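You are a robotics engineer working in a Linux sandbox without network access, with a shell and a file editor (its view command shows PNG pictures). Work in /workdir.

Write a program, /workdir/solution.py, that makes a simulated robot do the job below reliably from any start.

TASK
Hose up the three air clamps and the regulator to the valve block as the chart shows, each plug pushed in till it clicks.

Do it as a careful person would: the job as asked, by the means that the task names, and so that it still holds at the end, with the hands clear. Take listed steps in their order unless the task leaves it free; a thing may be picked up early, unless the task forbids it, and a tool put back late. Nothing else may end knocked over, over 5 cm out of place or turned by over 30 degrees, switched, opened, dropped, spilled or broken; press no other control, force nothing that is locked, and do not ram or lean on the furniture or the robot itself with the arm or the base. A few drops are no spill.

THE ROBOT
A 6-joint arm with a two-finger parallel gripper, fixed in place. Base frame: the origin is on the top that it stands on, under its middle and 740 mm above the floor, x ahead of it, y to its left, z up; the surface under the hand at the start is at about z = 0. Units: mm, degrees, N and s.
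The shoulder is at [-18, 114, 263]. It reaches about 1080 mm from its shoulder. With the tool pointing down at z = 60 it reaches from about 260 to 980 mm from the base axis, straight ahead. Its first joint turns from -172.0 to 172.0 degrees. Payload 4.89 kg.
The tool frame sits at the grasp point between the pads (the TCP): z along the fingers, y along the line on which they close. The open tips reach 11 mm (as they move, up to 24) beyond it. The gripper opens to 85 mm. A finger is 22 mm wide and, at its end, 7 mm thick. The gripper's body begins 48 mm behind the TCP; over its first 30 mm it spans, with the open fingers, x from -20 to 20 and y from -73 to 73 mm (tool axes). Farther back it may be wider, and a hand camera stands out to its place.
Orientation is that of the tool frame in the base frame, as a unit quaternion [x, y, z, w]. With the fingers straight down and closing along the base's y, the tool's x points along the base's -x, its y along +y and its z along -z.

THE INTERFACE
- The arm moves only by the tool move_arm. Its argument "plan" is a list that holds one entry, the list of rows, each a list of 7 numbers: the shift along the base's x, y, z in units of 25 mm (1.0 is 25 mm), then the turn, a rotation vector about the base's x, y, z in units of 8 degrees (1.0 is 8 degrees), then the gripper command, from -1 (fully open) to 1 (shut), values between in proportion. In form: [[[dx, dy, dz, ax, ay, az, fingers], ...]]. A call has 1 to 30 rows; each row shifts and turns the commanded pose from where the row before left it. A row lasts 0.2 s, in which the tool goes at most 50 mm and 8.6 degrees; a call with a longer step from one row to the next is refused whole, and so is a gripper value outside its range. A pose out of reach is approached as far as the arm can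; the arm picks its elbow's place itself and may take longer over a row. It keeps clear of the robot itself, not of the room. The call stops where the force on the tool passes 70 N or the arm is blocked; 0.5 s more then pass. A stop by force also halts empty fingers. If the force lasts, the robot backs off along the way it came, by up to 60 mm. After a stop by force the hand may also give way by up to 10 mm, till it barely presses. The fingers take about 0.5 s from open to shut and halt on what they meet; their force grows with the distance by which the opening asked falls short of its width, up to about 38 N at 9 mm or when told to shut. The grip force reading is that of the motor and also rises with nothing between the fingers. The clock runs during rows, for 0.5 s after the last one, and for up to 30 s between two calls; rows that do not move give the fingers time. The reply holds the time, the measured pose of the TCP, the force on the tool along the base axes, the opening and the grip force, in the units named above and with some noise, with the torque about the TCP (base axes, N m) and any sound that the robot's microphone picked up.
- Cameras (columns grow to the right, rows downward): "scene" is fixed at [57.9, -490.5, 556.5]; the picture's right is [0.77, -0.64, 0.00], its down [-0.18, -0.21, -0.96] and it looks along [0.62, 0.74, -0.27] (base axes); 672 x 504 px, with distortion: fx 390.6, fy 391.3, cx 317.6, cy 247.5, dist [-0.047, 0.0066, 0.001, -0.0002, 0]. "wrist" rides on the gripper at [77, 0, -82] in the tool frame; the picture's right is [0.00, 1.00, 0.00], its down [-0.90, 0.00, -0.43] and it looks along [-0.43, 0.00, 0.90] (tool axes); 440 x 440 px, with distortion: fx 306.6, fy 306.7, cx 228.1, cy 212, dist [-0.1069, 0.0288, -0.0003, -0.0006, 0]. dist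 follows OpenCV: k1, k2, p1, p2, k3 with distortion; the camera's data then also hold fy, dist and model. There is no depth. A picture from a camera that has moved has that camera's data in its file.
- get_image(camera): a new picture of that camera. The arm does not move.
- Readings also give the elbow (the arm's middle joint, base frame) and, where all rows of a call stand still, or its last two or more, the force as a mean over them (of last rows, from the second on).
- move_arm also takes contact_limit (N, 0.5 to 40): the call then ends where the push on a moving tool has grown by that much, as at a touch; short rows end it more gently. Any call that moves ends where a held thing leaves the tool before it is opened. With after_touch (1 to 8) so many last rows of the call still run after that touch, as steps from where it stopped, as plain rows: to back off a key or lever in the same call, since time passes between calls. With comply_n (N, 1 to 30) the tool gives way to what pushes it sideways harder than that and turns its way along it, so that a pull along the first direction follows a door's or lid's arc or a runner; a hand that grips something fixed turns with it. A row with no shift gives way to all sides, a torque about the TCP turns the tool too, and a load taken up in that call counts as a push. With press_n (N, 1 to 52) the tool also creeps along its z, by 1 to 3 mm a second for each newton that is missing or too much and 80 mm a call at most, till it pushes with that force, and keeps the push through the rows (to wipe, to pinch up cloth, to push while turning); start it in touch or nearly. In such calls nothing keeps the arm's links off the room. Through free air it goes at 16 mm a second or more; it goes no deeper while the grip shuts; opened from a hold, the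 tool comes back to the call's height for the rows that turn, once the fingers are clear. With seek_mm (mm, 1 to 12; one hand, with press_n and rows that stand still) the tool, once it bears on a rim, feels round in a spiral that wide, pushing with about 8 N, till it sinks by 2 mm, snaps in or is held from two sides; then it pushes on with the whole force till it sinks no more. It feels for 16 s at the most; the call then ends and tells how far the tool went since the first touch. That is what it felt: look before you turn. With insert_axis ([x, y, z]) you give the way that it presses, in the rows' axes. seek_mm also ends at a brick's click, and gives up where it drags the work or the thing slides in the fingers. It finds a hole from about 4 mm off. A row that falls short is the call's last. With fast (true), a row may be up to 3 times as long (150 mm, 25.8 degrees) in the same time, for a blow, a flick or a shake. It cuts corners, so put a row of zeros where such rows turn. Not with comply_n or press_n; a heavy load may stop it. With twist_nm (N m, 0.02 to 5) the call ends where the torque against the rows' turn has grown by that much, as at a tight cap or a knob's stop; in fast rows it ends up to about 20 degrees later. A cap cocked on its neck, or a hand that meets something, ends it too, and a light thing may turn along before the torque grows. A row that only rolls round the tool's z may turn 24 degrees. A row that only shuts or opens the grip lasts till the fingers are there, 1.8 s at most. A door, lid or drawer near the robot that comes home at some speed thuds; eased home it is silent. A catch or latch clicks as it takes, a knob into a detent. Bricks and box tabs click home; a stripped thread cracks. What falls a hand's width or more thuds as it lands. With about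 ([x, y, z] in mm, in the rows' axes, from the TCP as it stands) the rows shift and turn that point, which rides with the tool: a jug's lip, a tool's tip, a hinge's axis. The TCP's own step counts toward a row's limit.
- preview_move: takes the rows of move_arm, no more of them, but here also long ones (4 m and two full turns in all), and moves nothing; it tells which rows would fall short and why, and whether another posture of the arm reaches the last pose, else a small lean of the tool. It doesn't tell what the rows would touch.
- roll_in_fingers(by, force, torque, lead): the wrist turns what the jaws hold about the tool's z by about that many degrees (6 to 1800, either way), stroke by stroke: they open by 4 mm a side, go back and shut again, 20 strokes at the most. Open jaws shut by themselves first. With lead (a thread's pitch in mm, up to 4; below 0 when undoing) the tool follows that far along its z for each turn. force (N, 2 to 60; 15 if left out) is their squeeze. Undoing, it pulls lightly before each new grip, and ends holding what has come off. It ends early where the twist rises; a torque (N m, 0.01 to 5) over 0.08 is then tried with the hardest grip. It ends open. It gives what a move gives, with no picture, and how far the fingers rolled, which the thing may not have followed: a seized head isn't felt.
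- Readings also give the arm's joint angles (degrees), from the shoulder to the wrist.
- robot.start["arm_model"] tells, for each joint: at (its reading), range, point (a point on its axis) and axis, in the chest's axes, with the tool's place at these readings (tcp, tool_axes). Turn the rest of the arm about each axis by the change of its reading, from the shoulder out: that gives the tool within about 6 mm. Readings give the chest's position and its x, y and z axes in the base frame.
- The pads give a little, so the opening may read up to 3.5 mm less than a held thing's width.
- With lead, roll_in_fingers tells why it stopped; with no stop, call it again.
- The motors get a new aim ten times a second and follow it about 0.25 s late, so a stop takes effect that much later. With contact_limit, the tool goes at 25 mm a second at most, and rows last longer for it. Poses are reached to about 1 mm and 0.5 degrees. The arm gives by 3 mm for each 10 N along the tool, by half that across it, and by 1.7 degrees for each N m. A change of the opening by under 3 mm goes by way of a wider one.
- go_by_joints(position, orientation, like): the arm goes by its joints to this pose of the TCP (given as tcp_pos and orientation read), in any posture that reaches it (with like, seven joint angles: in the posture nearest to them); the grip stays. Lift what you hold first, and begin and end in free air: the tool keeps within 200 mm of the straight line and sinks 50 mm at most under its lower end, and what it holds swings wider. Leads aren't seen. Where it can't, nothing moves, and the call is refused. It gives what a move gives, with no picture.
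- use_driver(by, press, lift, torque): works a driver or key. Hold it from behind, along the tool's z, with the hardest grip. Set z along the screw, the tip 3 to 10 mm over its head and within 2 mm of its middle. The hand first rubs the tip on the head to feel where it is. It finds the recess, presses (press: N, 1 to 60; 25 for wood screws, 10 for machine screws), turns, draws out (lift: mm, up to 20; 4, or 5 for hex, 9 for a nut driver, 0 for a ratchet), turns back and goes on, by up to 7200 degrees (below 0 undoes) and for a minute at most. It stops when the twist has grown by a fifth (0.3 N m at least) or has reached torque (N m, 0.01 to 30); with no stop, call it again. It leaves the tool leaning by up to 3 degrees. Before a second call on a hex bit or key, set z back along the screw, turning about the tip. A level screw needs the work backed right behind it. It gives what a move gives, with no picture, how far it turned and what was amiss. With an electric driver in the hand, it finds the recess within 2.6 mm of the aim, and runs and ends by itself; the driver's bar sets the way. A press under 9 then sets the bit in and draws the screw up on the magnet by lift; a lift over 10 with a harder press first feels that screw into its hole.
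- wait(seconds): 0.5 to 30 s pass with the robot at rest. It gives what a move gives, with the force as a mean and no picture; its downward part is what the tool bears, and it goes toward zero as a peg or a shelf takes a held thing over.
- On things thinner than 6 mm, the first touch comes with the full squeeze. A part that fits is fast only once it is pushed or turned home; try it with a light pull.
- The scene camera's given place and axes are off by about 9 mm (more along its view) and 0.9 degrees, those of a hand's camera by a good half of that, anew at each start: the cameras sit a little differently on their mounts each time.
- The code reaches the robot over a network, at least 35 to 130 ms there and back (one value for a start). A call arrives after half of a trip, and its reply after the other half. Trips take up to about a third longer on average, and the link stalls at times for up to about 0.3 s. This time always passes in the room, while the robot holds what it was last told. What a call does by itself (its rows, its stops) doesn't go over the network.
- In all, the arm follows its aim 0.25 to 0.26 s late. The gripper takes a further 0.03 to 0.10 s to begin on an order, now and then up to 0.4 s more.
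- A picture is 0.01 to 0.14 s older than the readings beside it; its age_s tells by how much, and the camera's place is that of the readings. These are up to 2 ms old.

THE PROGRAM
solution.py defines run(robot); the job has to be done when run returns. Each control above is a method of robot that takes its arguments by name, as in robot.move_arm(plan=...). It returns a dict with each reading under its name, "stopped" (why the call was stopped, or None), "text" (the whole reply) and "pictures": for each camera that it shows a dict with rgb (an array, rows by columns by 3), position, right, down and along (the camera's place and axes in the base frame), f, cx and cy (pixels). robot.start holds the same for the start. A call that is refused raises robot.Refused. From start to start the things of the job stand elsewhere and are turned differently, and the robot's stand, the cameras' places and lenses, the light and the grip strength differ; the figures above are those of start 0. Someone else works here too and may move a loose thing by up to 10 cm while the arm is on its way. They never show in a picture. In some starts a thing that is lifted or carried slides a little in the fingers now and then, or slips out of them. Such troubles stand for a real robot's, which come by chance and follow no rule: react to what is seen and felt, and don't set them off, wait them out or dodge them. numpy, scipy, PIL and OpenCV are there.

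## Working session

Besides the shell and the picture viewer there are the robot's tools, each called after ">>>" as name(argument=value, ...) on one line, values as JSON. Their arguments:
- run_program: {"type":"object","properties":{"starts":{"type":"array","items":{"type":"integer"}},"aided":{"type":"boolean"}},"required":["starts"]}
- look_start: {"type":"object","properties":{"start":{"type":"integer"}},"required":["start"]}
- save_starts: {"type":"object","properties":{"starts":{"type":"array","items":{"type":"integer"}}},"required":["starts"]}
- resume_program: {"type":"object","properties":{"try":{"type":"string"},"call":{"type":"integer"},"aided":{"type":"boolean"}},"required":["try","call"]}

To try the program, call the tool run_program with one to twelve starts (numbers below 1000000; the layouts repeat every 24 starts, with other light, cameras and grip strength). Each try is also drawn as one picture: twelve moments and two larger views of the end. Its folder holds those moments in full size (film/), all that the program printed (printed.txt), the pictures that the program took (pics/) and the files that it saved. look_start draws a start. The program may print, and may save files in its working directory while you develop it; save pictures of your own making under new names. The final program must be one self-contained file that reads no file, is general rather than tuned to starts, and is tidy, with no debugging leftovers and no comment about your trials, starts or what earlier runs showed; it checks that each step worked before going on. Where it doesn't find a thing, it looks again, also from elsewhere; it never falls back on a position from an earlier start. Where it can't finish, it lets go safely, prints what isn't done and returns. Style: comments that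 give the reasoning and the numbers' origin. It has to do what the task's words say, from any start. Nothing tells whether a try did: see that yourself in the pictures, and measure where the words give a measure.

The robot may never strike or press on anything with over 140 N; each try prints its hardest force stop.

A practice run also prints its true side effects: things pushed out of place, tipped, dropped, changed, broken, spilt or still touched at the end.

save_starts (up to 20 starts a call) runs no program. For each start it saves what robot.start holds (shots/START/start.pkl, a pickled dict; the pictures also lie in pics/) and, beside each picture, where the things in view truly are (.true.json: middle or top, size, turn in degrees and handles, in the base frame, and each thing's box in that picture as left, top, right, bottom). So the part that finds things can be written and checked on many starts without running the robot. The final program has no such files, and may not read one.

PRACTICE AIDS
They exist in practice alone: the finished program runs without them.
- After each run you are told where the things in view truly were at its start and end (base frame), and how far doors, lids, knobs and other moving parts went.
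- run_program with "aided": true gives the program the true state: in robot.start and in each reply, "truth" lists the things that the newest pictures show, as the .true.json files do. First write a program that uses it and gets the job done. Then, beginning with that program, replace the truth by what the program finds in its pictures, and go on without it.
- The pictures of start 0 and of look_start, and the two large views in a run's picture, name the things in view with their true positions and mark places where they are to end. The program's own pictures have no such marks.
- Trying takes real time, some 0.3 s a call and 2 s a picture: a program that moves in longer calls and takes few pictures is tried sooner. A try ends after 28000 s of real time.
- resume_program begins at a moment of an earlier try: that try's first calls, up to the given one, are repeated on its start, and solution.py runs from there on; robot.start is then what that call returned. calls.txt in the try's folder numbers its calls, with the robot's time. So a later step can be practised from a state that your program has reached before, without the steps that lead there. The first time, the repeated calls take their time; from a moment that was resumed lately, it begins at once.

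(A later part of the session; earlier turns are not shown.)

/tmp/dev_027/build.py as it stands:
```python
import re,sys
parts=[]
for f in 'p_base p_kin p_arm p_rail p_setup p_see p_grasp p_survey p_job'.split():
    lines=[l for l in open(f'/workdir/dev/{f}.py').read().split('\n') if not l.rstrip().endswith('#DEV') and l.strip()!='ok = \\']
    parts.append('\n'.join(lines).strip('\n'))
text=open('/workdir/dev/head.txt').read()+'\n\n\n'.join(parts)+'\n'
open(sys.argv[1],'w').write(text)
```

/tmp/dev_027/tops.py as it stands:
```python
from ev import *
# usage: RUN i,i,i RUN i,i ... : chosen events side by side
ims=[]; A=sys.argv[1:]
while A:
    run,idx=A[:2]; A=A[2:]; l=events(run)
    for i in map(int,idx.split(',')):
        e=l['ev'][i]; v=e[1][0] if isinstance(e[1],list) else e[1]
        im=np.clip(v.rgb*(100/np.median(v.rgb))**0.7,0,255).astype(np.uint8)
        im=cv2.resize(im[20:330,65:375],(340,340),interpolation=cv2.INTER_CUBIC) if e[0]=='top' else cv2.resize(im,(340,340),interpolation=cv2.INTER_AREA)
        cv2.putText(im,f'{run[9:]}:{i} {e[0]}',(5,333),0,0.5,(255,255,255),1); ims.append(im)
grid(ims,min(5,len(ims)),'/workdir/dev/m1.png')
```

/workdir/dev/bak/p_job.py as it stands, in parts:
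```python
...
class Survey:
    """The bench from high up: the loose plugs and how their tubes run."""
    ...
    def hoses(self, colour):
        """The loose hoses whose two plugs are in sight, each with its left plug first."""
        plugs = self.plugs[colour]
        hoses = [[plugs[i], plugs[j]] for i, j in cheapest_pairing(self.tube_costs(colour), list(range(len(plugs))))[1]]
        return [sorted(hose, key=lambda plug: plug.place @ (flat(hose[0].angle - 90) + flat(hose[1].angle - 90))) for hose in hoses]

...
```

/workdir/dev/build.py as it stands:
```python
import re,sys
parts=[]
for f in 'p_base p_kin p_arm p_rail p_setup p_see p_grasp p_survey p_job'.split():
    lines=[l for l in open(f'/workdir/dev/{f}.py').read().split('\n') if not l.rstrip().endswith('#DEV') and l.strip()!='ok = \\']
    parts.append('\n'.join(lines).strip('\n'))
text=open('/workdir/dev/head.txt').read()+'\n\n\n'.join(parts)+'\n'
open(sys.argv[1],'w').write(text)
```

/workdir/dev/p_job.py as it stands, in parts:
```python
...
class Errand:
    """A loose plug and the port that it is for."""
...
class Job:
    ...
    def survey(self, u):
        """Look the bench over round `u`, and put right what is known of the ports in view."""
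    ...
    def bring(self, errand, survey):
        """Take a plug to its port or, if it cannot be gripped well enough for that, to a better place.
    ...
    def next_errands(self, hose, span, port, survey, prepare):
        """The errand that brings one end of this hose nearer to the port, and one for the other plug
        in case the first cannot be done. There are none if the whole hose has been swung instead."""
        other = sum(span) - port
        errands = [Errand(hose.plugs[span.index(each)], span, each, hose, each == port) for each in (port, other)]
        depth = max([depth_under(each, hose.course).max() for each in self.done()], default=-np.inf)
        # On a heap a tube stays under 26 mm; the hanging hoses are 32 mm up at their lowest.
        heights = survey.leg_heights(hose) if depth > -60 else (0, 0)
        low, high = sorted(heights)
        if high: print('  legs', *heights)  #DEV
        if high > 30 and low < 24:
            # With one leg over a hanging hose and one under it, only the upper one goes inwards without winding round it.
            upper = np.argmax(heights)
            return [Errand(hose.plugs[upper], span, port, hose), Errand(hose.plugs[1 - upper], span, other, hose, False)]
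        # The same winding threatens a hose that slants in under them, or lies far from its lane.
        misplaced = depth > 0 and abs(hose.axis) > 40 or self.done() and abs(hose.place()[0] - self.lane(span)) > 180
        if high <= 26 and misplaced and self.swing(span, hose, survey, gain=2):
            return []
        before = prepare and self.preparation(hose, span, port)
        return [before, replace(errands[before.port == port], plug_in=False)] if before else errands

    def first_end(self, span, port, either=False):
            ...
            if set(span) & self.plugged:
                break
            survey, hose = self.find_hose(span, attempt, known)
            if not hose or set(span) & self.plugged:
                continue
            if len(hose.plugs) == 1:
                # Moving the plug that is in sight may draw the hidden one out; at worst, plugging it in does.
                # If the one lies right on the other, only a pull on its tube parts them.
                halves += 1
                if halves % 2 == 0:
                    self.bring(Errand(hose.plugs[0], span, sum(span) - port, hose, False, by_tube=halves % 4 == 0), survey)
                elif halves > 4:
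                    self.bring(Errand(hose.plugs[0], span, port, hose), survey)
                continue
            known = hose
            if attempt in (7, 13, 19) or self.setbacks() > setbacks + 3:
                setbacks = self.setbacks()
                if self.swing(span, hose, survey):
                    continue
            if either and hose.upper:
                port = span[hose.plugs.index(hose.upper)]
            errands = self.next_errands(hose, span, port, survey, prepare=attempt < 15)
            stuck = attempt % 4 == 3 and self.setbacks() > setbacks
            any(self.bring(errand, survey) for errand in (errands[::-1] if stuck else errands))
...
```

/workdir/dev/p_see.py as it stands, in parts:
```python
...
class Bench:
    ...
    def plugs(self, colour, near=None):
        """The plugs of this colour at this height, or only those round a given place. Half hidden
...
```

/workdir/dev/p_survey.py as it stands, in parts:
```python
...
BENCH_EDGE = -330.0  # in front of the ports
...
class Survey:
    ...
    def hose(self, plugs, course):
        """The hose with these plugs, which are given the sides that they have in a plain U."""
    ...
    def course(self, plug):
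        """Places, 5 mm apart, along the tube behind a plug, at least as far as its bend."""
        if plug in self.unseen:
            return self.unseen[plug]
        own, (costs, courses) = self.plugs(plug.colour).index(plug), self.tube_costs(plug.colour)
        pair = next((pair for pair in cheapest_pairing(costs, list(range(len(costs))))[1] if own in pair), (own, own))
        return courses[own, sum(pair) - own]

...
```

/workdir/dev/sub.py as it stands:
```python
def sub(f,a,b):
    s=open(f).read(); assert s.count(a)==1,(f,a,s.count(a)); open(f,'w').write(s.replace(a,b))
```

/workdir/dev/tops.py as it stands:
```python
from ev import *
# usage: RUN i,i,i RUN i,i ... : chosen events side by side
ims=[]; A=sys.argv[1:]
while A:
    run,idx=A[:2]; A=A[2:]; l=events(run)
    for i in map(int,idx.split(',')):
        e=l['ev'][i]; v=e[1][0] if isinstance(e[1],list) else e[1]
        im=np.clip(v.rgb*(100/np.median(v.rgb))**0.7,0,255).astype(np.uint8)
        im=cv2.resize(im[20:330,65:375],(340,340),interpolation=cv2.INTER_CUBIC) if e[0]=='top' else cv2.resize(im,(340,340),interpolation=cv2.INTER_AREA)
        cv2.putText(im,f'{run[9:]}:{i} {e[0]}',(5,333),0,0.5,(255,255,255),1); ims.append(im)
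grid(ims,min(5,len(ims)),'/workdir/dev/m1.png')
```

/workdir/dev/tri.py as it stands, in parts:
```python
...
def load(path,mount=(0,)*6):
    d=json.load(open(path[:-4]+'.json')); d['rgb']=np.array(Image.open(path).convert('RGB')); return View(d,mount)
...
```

```bash
cd /workdir/dev; ls | tr '\n' ' ' | cut -c1-1500; echo; ls bak | grep -E "03[4-9]"; for r in $(ls ../runs | cut -c1-3 | sort -u); do echo -n "$r:$(find ../runs/${r}_* -type f | wc -l) "; done; echo; grep -c "def haul" p_job.py; grep -c overboard p_survey.py; python3 build.py bak/solution_039.py && cd bak && python3 -c "import solution_039; print('ok')"; cat /workdir/solution.py | head -3; cat ../resume.py | head -40
```

```text
__pycache__ ba0.py bak brief.py build.py col.py current.txt data.py ev.py head.txt kin.py l1.txt l2.txt lib0.py m1.png m2.png mont.py p_arm.py p_base.py p_grasp.py p_job.py p_kin.py p_rail.py p_see.py p_setup.py p_survey.py resume.py resume.txt sub.py t1.py t_af.py t_after.py t_all.py t_chart.py t_comb.py t_dbl.py t_depth.py t_det.py t_gap.py t_hid.py t_lay.py t_layouts.py t_legs.py t_len.py t_lev.py t_lookdown.py t_nose.py t_pin.py t_push.py t_push2.py t_push3.py t_r3.py t_reach.py t_reach2.py t_seat.py t_see.py t_sing.py t_slant.py t_sm2.py t_smoke.py t_sv.py t_trace.py t_tw.py t_unx.py t_why.py tops.py tri.py wrapper.py x_af.py x_comb.py x_go.py x_lift.py x_seek.py z.png zoom.py 

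002:2 004:0 005:0 006:0 007:0 008:0 009:0 010:4 011:29 012:60 013:60 014:10 015:10 016:21 017:6 018:6 019:60 020:48 021:51 022:16 023:8 024:819 025:813 026:70 027:1057 028:1082 029:4 030:254 031:706 032:797 033:635 034:827 035:831 036:0 037:0 038:0 039:0 
1
2
ok
import sys, io, traceback, contextlib, importlib; sys.path.insert(0,'/workdir/dev')
import p_job, resume
def run(robot):
"""Dev only: build a Job in the middle of an earlier try."""
import pickle, glob, types
from p_job import *
import p_job
class Counting:
    def __init__(self, robot, n=0):
        self._r, self.n = robot, n
        self.start, self.Refused = dict(robot.start), robot.Refused
    def __getattr__(self, name):
        f = getattr(self._r, name)
        def call(**k):
            self.n += 1; p_job.LOG['calls'] = self.n
            return f(**k)
        return call
def job_at(robot, run, plugged=None, call=None, opening=None):
    l = pickle.load(open(glob.glob(f'/workdir/runs/{run}*/log.pkl')[0], 'rb'))
    base = l.get('start') or pickle.load(open(sorted(glob.glob('/workdir/shots/*/start.pkl'))[0], 'rb'))
    for k in ('arm_model', 'chest position'): robot.start[k] = base[k]
    job = Job.__new__(Job)
    job.arm = Arm(robot); job.arm.mount = l['mount']; job.rail = l['rail']
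    if opening is not None: job.arm.grip = 1 - 2 * opening / 85
    job.spans = [(0,3),(1,6),(2,7),(4,10),(5,11),(8,12),(9,13)]
    job.floor = 1.0; job.spoilt = []; job.balked = []; job.refused = []; job.laid = []; job.swung = []
    if call is not None:
        st = [s for s in l['states'] if s[0] <= call][-1]; plugged = st[1]; job.floor = st[2]
    job.plugged = set(plugged); job.clicked = set(plugged); job.core = [(4,10),(5,11)]; job.centre = PORT_U[[4,10,5,11]].mean()
    p_job.LOG.update(rail=job.rail, mount=job.arm.mount, start=dict(base, pictures=None))
    return job
```

>>> run_program(starts=[488,494,512,518,536,542])

```text
start 488: the program ran to its end; ended at 1824 s after 1197 calls; force stops 0; side effects: hose blue a on the floor; hose blue b on the floor; picture: runs/040_start488/film.png
truly, at the start (base frame, mm): red air hose middle [460.0, 192.0, 4.0]; red hose plug middle [337.0, 153.0, 8.0], turned 97.0 degrees; red hose plug middle [331.0, 199.0, 8.0], turned 98.0 degrees; blue air hose middle [395.0, 349.0, 5.0]; blue hose plug middle [302.0, 260.0, 8.0], turned 123.0 degrees; blue hose plug middle [275.0, 300.0, 8.0], turned 122.0 degrees; yellow air hose middle [433.0, 344.0, 13.0]; yellow hose plug middle [308.0, 357.0, 8.0], turned -92.0 degrees; yellow hose plug middle [317.0, 391.0, 8.0], turned -114.0 degrees; blue air hose middle [394.0, 444.0, 6.0]; blue hose plug middle [271.0, 483.0, 8.0], turned 63.0 degrees; blue hose plug middle [291.0, 521.0, 8.0], turned 64.0 degrees; yellow air hose middle [462.0, 553.0, 4.0]; yellow hose plug middle [334.0, 565.0, 8.0], turned 74.0 degrees; yellow hose plug middle [347.0, 610.0, 8.0], turned 74.0 degrees; blue air hose middle [395.0, 689.0, 4.0]
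truly, at the end (base frame, mm): red air hose middle [338.0, 299.0, 40.0]; red hose plug middle [219.0, 205.0, 50.0], turned 90.0 degrees; red hose plug middle [219.0, 392.0, 50.0], turned 90.0 degrees; yellow air hose middle [334.0, 429.0, 36.0]; yellow hose plug middle [219.0, 536.0, 50.0], turned -91.0 degrees; yellow hose plug middle [219.0, 323.0, 50.0], turned -89.0 degrees; blue air hose middle [327.0, 552.0, 28.0]; blue hose plug middle [219.0, 428.0, 50.0], turned 91.0 degrees; yellow air hose middle [329.0, 588.0, 34.0]; yellow hose plug middle [219.0, 464.0, 50.0], turned 91.0 degrees; blue air hose middle [336.0, 673.0, 35.0]; blue hose plug middle [219.0, 572.0, 50.0], turned 91.0 degrees; yellow air hose middle [336.0, 710.0, 37.0]; yellow hose plug middle [219.0, 608.0, 50.0], turned 91.0 degrees
RESULT 12 1824.3 ['thud', 'thud, thud']

start 494: the program ran to its end; ended at 1691 s after 937 calls; force stops 0; side effects: none; picture: runs/040_start494/film.png
truly, at the start (base frame, mm): red air hose middle [449.0, 163.0, 4.0]; red hose plug middle [325.0, 199.0, 8.0], turned 64.0 degrees; red hose plug middle [341.0, 232.0, 8.0], turned 68.0 degrees; blue air hose middle [389.0, 286.0, 4.0]; blue hose plug middle [268.0, 322.0, 8.0], turned 62.0 degrees; blue hose plug middle [284.0, 364.0, 8.0], turned 62.0 degrees; yellow air hose middle [468.0, 482.0, 4.0]; yellow hose plug middle [345.0, 443.0, 8.0], turned 97.0 degrees; yellow hose plug middle [339.0, 490.0, 8.0], turned 97.0 degrees; blue air hose middle [410.0, 598.0, 4.0]; blue hose plug middle [291.0, 549.0, 8.0], turned 102.0 degrees; blue hose plug middle [281.0, 595.0, 8.0], turned 102.0 degrees; yellow air hose middle [407.0, 692.0, 11.0]; yellow hose plug middle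 [289.0, 649.0, 9.0], turned -64.0 degrees; blue air hose middle [407.0, 720.0, 5.0]; blue hose plug middle [280.0, 742.0, 8.0], turned 71.0 degrees
truly, at the end (base frame, mm): red air hose middle [337.0, 349.0, 38.0]; red hose plug middle [218.0, 255.0, 50.0], turned 91.0 degrees; red hose plug middle [218.0, 442.0, 50.0], turned 90.0 degrees; blue air hose middle [332.0, 455.0, 37.0]; blue hose plug middle [218.0, 338.0, 50.0], turned 92.0 degrees; blue hose plug middle [218.0, 550.0, 50.0], turned 90.0 degrees; yellow air hose middle [332.0, 471.0, 35.0]; yellow hose plug middle [218.0, 373.0, 50.0], turned 90.0 degrees; yellow hose plug middle [218.0, 586.0, 50.0], turned 89.0 degrees; blue air hose middle [327.0, 603.0, 32.0]; blue hose plug middle [218.0, 479.0, 50.0], turned 91.0 degrees; blue hose plug middle [218.0, 727.0, 50.0], turned 89.0 degrees; yellow air hose middle [326.0, 638.0, 32.0]; yellow hose plug middle [218.0, 515.0, 50.0], turned -89.0 degrees; blue air hose middle [334.0, 723.0, 36.0]; blue hose plug middle [218.0, 622.0, 50.0], turned 91.0 degrees
RESULT 14 1691.2 []

start 512: the program ran to its end; ended at 1538 s after 835 calls; force stops 0; side effects: none; picture: runs/040_start512/film.png
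truly, at the start (base frame, mm): red air hose middle [460.0, 192.0, 4.0]; red hose plug middle [337.0, 153.0, 8.0], turned 97.0 degrees; red hose plug middle [331.0, 199.0, 8.0], turned 98.0 degrees; blue air hose middle [395.0, 349.0, 5.0]; blue hose plug middle [302.0, 260.0, 8.0], turned 123.0 degrees; blue hose plug middle [275.0, 300.0, 8.0], turned 122.0 degrees; yellow air hose middle [433.0, 344.0, 13.0]; yellow hose plug middle [308.0, 357.0, 8.0], turned -92.0 degrees; yellow hose plug middle [317.0, 391.0, 8.0], turned -114.0 degrees; blue air hose middle [394.0, 444.0, 6.0]; blue hose plug middle [271.0, 483.0, 8.0], turned 63.0 degrees; blue hose plug middle [291.0, 521.0, 8.0], turned 64.0 degrees; yellow air hose middle [462.0, 553.0, 4.0]; yellow hose plug middle [334.0, 565.0, 8.0], turned 74.0 degrees; yellow hose plug middle [347.0, 610.0, 8.0], turned 74.0 degrees; blue air hose middle [395.0, 689.0, 4.0]
truly, at the end (base frame, mm): red air hose middle [339.0, 300.0, 48.0]; red hose plug middle [219.0, 205.0, 50.0], turned 91.0 degrees; red hose plug middle [219.0, 392.0, 50.0], turned 90.0 degrees; blue air hose middle [321.0, 427.0, 45.0]; blue hose plug middle [220.0, 288.0, 50.0], turned 93.0 degrees; blue hose plug middle [219.0, 500.0, 50.0], turned 89.0 degrees; yellow air hose middle [303.0, 467.0, 44.0]; yellow hose plug middle [219.0, 536.0, 50.0], turned -89.0 degrees; yellow hose plug middle [219.0, 323.0, 50.0], turned -91.0 degrees; blue air hose middle [323.0, 542.0, 36.0]; blue hose plug middle [219.0, 428.0, 50.0], turned 90.0 degrees; blue hose plug middle [219.0, 676.0, 50.0], turned 88.0 degrees; yellow air hose middle [328.0, 583.0, 40.0]; yellow hose plug middle [219.0, 464.0, 50.0], turned 90.0 degrees; yellow hose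 plug middle [220.0, 712.0, 50.0], turned 89.0 degrees; blue air hose middle [334.0, 670.0, 38.0]
RESULT 14 1537.6 []

start 518: the program ran to its end; ended at 1661 s after 935 calls; force stops 0; side effects: none; picture: runs/040_start518/film.png
truly, at the start (base frame, mm): red air hose middle [450.0, 163.0, 4.0]; red hose plug middle [326.0, 199.0, 8.0], turned 64.0 degrees; red hose plug middle [342.0, 232.0, 8.0], turned 68.0 degrees; blue air hose middle [390.0, 285.0, 4.0]; blue hose plug middle [269.0, 322.0, 8.0], turned 62.0 degrees; blue hose plug middle [285.0, 364.0, 8.0], turned 62.0 degrees; yellow air hose middle [469.0, 482.0, 4.0]; yellow hose plug middle [346.0, 443.0, 8.0], turned 97.0 degrees; yellow hose plug middle [341.0, 489.0, 8.0], turned 97.0 degrees; blue air hose middle [412.0, 598.0, 4.0]; blue hose plug middle [292.0, 548.0, 8.0], turned 102.0 degrees; blue hose plug middle [283.0, 594.0, 8.0], turned 102.0 degrees; yellow air hose middle [408.0, 692.0, 11.0]; yellow hose plug middle [291.0, 649.0, 9.0], turned -64.0 degrees; yellow hose plug middle [284.0, 675.0, 8.0], turned -89.0 degrees; blue air hose middle [409.0, 720.0, 5.0]
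truly, at the end (base frame, mm): red air hose middle [339.0, 349.0, 42.0]; red hose plug middle [219.0, 255.0, 50.0], turned 90.0 degrees; red hose plug middle [219.0, 442.0, 50.0], turned 90.0 degrees; blue air hose middle [334.0, 454.0, 40.0]; blue hose plug middle [219.0, 337.0, 50.0], turned 92.0 degrees; blue hose plug middle [219.0, 550.0, 50.0], turned 90.0 degrees; yellow air hose middle [334.0, 469.0, 39.0]; yellow hose plug middle [219.0, 373.0, 50.0], turned 91.0 degrees; yellow hose plug middle [219.0, 586.0, 50.0], turned 89.0 degrees; blue air hose middle [329.0, 602.0, 34.0]; blue hose plug middle [219.0, 478.0, 50.0], turned 91.0 degrees; blue hose plug middle [220.0, 726.0, 50.0], turned 88.0 degrees; yellow air hose middle [328.0, 638.0, 34.0]; yellow hose plug middle [219.0, 762.0, 50.0], turned -91.0 degrees; yellow hose plug middle [219.0, 514.0, 50.0], turned -89.0 degrees; blue air hose middle [336.0, 723.0, 37.0]
RESULT 14 1660.5 []

start 536: the program ran to its end; ended at 1358 s after 779 calls; force stops 0; side effects: none; picture: runs/040_start536/film.png
truly, at the start (base frame, mm): red air hose middle [460.0, 192.0, 4.0]; red hose plug middle [337.0, 153.0, 8.0], turned 97.0 degrees; red hose plug middle [331.0, 199.0, 8.0], turned 98.0 degrees; blue air hose middle [395.0, 349.0, 5.0]; blue hose plug middle [302.0, 260.0, 8.0], turned 123.0 degrees; blue hose plug middle [275.0, 300.0, 8.0], turned 122.0 degrees; yellow air hose middle [433.0, 344.0, 13.0]; yellow hose plug middle [308.0, 357.0, 8.0], turned -92.0 degrees; yellow hose plug middle [317.0, 391.0, 8.0], turned -114.0 degrees; blue air hose middle [394.0, 444.0, 6.0]; blue hose plug middle [271.0, 483.0, 8.0], turned 63.0 degrees; blue hose plug middle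 [291.0, 521.0, 8.0], turned 64.0 degrees; yellow air hose middle [462.0, 553.0, 4.0]; yellow hose plug middle [334.0, 565.0, 8.0], turned 74.0 degrees; yellow hose plug middle [347.0, 610.0, 8.0], turned 74.0 degrees; blue air hose middle [395.0, 689.0, 4.0]
truly, at the end (base frame, mm): red air hose middle [339.0, 301.0, 46.0]; red hose plug middle [219.0, 205.0, 50.0], turned 90.0 degrees; red hose plug middle [219.0, 392.0, 50.0], turned 90.0 degrees; blue air hose middle [324.0, 427.0, 39.0]; blue hose plug middle [219.0, 288.0, 50.0], turned 93.0 degrees; blue hose plug middle [219.0, 500.0, 51.0], turned 90.0 degrees; yellow air hose middle [289.0, 464.0, 48.0]; yellow hose plug middle [219.0, 536.0, 50.0], turned -90.0 degrees; yellow hose plug middle [219.0, 323.0, 50.0], turned -88.0 degrees; blue air hose middle [320.0, 547.0, 33.0]; blue hose plug middle [219.0, 428.0, 50.0], turned 91.0 degrees; blue hose plug middle [219.0, 676.0, 50.0], turned 88.0 degrees; yellow air hose middle [328.0, 587.0, 31.0]; yellow hose plug middle [219.0, 464.0, 50.0], turned 91.0 degrees; yellow hose plug middle [219.0, 712.0, 50.0], turned 89.0 degrees; blue air hose middle [336.0, 673.0, 35.0]
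RESULT 14 1357.8 []

start 542: the program ran to its end; ended at 1504 s after 854 calls; force stops 0; side effects: none; picture: runs/040_start542/film.png
truly, at the start (base frame, mm): red air hose middle [450.0, 163.0, 4.0]; red hose plug middle [326.0, 199.0, 8.0], turned 64.0 degrees; red hose plug middle [342.0, 232.0, 8.0], turned 68.0 degrees; blue air hose middle [390.0, 285.0, 4.0]; blue hose plug middle [269.0, 322.0, 8.0], turned 62.0 degrees; blue hose plug middle [285.0, 364.0, 8.0], turned 62.0 degrees; yellow air hose middle [469.0, 482.0, 4.0]; yellow hose plug middle [346.0, 443.0, 8.0], turned 97.0 degrees; yellow hose plug middle [341.0, 489.0, 8.0], turned 97.0 degrees; blue air hose middle [412.0, 598.0, 4.0]; blue hose plug middle [292.0, 548.0, 8.0], turned 102.0 degrees; blue hose plug middle [283.0, 594.0, 8.0], turned 102.0 degrees; yellow air hose middle [408.0, 692.0, 11.0]; yellow hose plug middle [291.0, 649.0, 9.0], turned -64.0 degrees; yellow hose plug middle [284.0, 675.0, 8.0], turned -89.0 degrees; blue air hose middle [409.0, 720.0, 5.0]
truly, at the end (base frame, mm): red air hose middle [339.0, 349.0, 45.0]; red hose plug middle [219.0, 255.0, 50.0], turned 90.0 degrees; red hose plug middle [219.0, 442.0, 50.0], turned 89.0 degrees; blue air hose middle [335.0, 454.0, 44.0]; blue hose plug middle [219.0, 337.0, 50.0], turned 92.0 degrees; blue hose plug middle [219.0, 550.0, 50.0], turned 90.0 degrees; yellow air hose middle [335.0, 469.0, 43.0]; yellow hose plug middle [219.0, 373.0, 50.0], turned 90.0 degrees; yellow hose plug middle [219.0, 586.0, 50.0], turned 89.0 degrees; blue air hose middle [327.0, 618.0, 37.0]; blue hose plug middle [219.0, 478.0, 50.0], turned 92.0 degrees; blue hose plug middle [220.0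, 727.0, 50.0], turned 91.0 degrees; yellow air hose middle [329.0, 640.0, 36.0]; yellow hose plug middle [219.0, 763.0, 50.0], turned -90.0 degrees; yellow hose plug middle [219.0, 514.0, 50.0], turned -90.0 degrees; blue air hose middle [316.0, 716.0, 38.0]
RESULT 14 1504.0 []
```

```bash
cd /workdir/dev; grep -h STOP ../runs/040_*/out.txt | cut -c1-600; python3 brief.py 040_start488 | cut -c1-270 | head -48
```

```text
== 040_start488

#0 s421 hose [y(403,-64,-20), y(447,-80,-20)] 2; 
#1 s320 hose [b(272,-61,0), b(320,-61,0)] 2 pick b(320,-62,0) [body a-6 l45 o30 c4.0] h0.4 f1 w17.3 move lay [360. -69.] -9 0.9; 
#3 s277 hose [b(273,-61,3), b(358,-70,-10)] 3 pick b(274,-62,4) [body a-6 l45 o30 c4.0] h0.9 f0 w17.1 move lay [ 313. -109.] -2 4.5; 
#5 s328 hose [b(314,-108,-9), b(345,-108,-5)] 4; 
#6 s-187 hose [r(-239,-130,8), r(-192,-124,8)] 1; 
#7 s-86 hose [b(-130,-94,34), b(-91,-68,33)] 2; 
#8 s16 hose [y(-3,-109,-25), y(-36,-101,0)]X0 2 pick y(-2,-110,-25) [body a-6 l45 o29 c4.3] h0.8 f1 w17.4 move lay [-179. -77.] 15 2.0; 
#10 s-65 hose [y(-180,-79,13), y(-32,-97,-22)] 3; #11 1A b(90,-64,-28); 
#14 s146 mate (b(142,-56,-32), 25, 6) (b(-93,-68,34), 40, 13) (b(-131,-93,34), 50, 17) 99; 
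#15 s218 hose [y(172,-128,-17), y(217,-140,-16)] 3 pick y(173,-128,-18) [body a-6 l45 o30 c0.0] h0.3 f1 w17.0 1B r0 False| True; 
#19 s182 mate (y(221,-117,-59), 32, 8) 105 pick y(220,-118,-61) [body a-6 l45 o30 c0.0] h1.1 f2 w17.3 ORANGE OPEN r0 False| True; #23 ORANGE CLOSE b(143,-56,-32); #26 3A b(314,-108,-8); #29 WHITE CLOSE b(342,-101,-52); #32 3B y(403,-66,-18); #35 WHITE OPEN y(382,-96,-52
#41 s34 mate (y(-94,-138,71), 10, 10) 80 pick y(-92,-139,71) [body a-8 l35 y20 r0 o39 c3.6] h1.5 f1 w21.8 MISS move; 
#44 s94 mate (y(-88,-138,73), 10, 10) 80 pick y(-86,-139,73) [body a1 l45 o30 c6.7] h1.4 f0 w21.6 MISS move; 
#47 s-26 mate (y(-86,-145,74), 10, 10) 80 pick y(-86,-145,73) [body a1 l45 y10 r0 o35 c9.4] h1.7 f1 w21.6 MISS move; 
#50 s34 mate (y(-86,-148,76), 10, 10) 80 options [body a8 l45 o30 c11.4] [tube a-125 l35 y-13 r0.0 o26 c14.1] pick y(-84,-148,76) [body a8 l45 o30 c11.4] h0.5 f1 w14.7 move lay [ -6. -76.] 43 2.4; 
#52 s94 mate (y(-2,-72,44), 8, 8) 80 pick y(-1,-73,44) [body a-6 l45 o30 c0.0] h1.2 f2 w17.3 GREEN OPEN r0 False| True; 
#56 s-86 hose [b(-49,-143,78), b(-46,-112,86)] 1 legs 13.0 37.0 pick b(-46,-113,86) [body a-6 l45 o28 e[-0. -4.] c1.7] h15.4 f3 w29.0 MISS move; 
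#59 s31 hose [b(-48,-134,74), b(-46,-112,85)] 1 legs 12.0 30.0 options [body! a-6 l45 o23 e[-1. -4.] c12.8] [tube a-66 l10 y-0 r0.0 o26 c11.0] swing 79 0 0.0 31.7 1.0 pick b(-48,-134,74) [tube a-165 l10 y2 r0.0 o25 e[ 4. -1.] x[0. 0.] c6.9] h1.2 f1 w4.7 move; 
#61 s72 hose [b(146,-146,12|0.81)] 1; 
#62 s52 hose [b(145,-146,14)] 1; 
#63 s-2 hose [b(145,-147,14)] 1; 
#64 s105 hose [b(145,-146,13|0.85)] 1; 
#65 s52 hose [b(145,-146,13)] 1; 
#66 s32 hose [b(145,-147,13)] 1 options [body a-8 l35 o27 e[ -4. -21.] x[ 0. -41.] c15.5] [tube a-66 l35 y3 r0.0 o26 c12.2] pick b(145,-147,13) [tube a-66 l35 y3 r0.0 o26 c12.2] h0.4 f0 w5.0 move lay [ -71. -163.] 32 2.2; 
#68 s72 hose [b(-74,-156,29)] 2; 
#69 s52 hose [b(-73,-156,28)] 2 options [body a-6 l45 o30 c26.0] [tube a-46 l10.0 o26 c11.5] pick b(-73,-156,28) [tube a-46 l10.0 o26 c11.5] h1.6 f1 w4.8 move lay [-113. -92.] 18 0.8; 
#71 s-65 hose None 0; 
#72 s168 hose None 0; 
#73 s52 hose None 0; 
#74 s32 hose None 0; 
#75 s72 hose None 0; 
#76 s52 hose None 0; 
#77 s-2 hose None 0; 
#78 s105 hose None 0; 
#79 s52 hose None 0; 
#80 s32 hose None 0; 
#81 s72 hose None 0; 
#82 s52 hose None 0; 
#83 s-65 hose None 0; 
#84 s-187 hose [r(-239,-130,7), r(-193,-124,8)] 1 pick r(-192,-124,8) [body a-6 l45 o30 c0.0] h0.2 f1 w17.2 P r0 False| True; #88 REGULATOR OUT r(-185,-120,62); 
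#91 s360; 
#92 s150; 
#93 s-80; 
#94 s-86 hose None 0; 
#95 s-146 hose None 0; 
#96 s-26 hose None 0; 
```

```bash
cd /workdir/dev; python3 tops.py 040_start488 8,10,41,59,61,66,69,71
```

```text
(no output)
```

View /workdir/dev/m1.png

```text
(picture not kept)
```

```bash
cd /workdir/dev; python3 - <<'E'
from sub import sub
sub('p_job.py','''                halves += 1
                if halves % 2 == 0:
                    self.bring(Errand(hose.plugs[0], span, sum(span) - port, hose, False, by_tube=halves % 4 == 0), survey)
                elif halves > 4:
                    self.bring(Errand(hose.plugs[0], span, port, hose), survey)
''','''                halves += 1
                # A hose that hangs half over the edge may fall whenever it is let go, so it is plugged in at once.
                overboard = halves > 1 and survey.course(hose.plugs[0])[:, 1].min() < BENCH_EDGE
                if halves % 2 == 0 and not overboard:
                    self.bring(Errand(hose.plugs[0], span, sum(span) - port, hose, False, by_tube=halves % 4 == 0), survey)
                elif halves > 4 or overboard:
                    self.bring(Errand(hose.plugs[0], span, port, hose), survey)
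''')
sub('p_job.py','if high > 30 and low < 24:','if high > 27 and low < 24:')
E
python3 - <<'E'
import pickle
from p_job import *
run='/workdir/runs/040_start488'
rail=pickle.load(open(run+'/log.pkl','rb'))['rail']
for k in (61,62,63,64,65,66,68,69):
    e=pickle.load(open(f'{run}/ev/{k}.pkl','rb'))
    s=Survey(rail,e[1])
    print(k,[(h,s.course(h.plugs[0])[:,1].min().round()) for h in s.hoses('blue')])
E
python3 build.py /workdir/solution.py; cp /workdir/solution.py bak/solution_041.py; cd /workdir; python3 -c "import solution; print('ok')"; grep -c -E "DEV|pickle|LOG" solution.py
```

```text
61 [([b(146,-146,12|0.81)], np.float64(-422.0))]
62 [([b(145,-146,14|0.89)], np.float64(-422.0))]
63 [([b(145,-147,14|0.89)], np.float64(-184.0))]
64 [([b(145,-146,13|0.85)], np.float64(-355.0))]
65 [([b(145,-146,13|0.87)], np.float64(-422.0))]
66 [([b(145,-147,13|0.89)], np.float64(-421.0))]
68 [([b(-74,-156,29|0.97)], np.float64(-342.0))]
69 [([b(-73,-156,28|0.97)], np.float64(-343.0))]
ok
0
```

```bash
cd /workdir; ls; wc solution.py; cmp solution.py dev/bak/solution_041.py && echo same; python3 -c "import solution; print('ok')"
```

```text
dev
pics
runs
shots
solution.py
start0
  1882  13411 103505 solution.py
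same
ok
```

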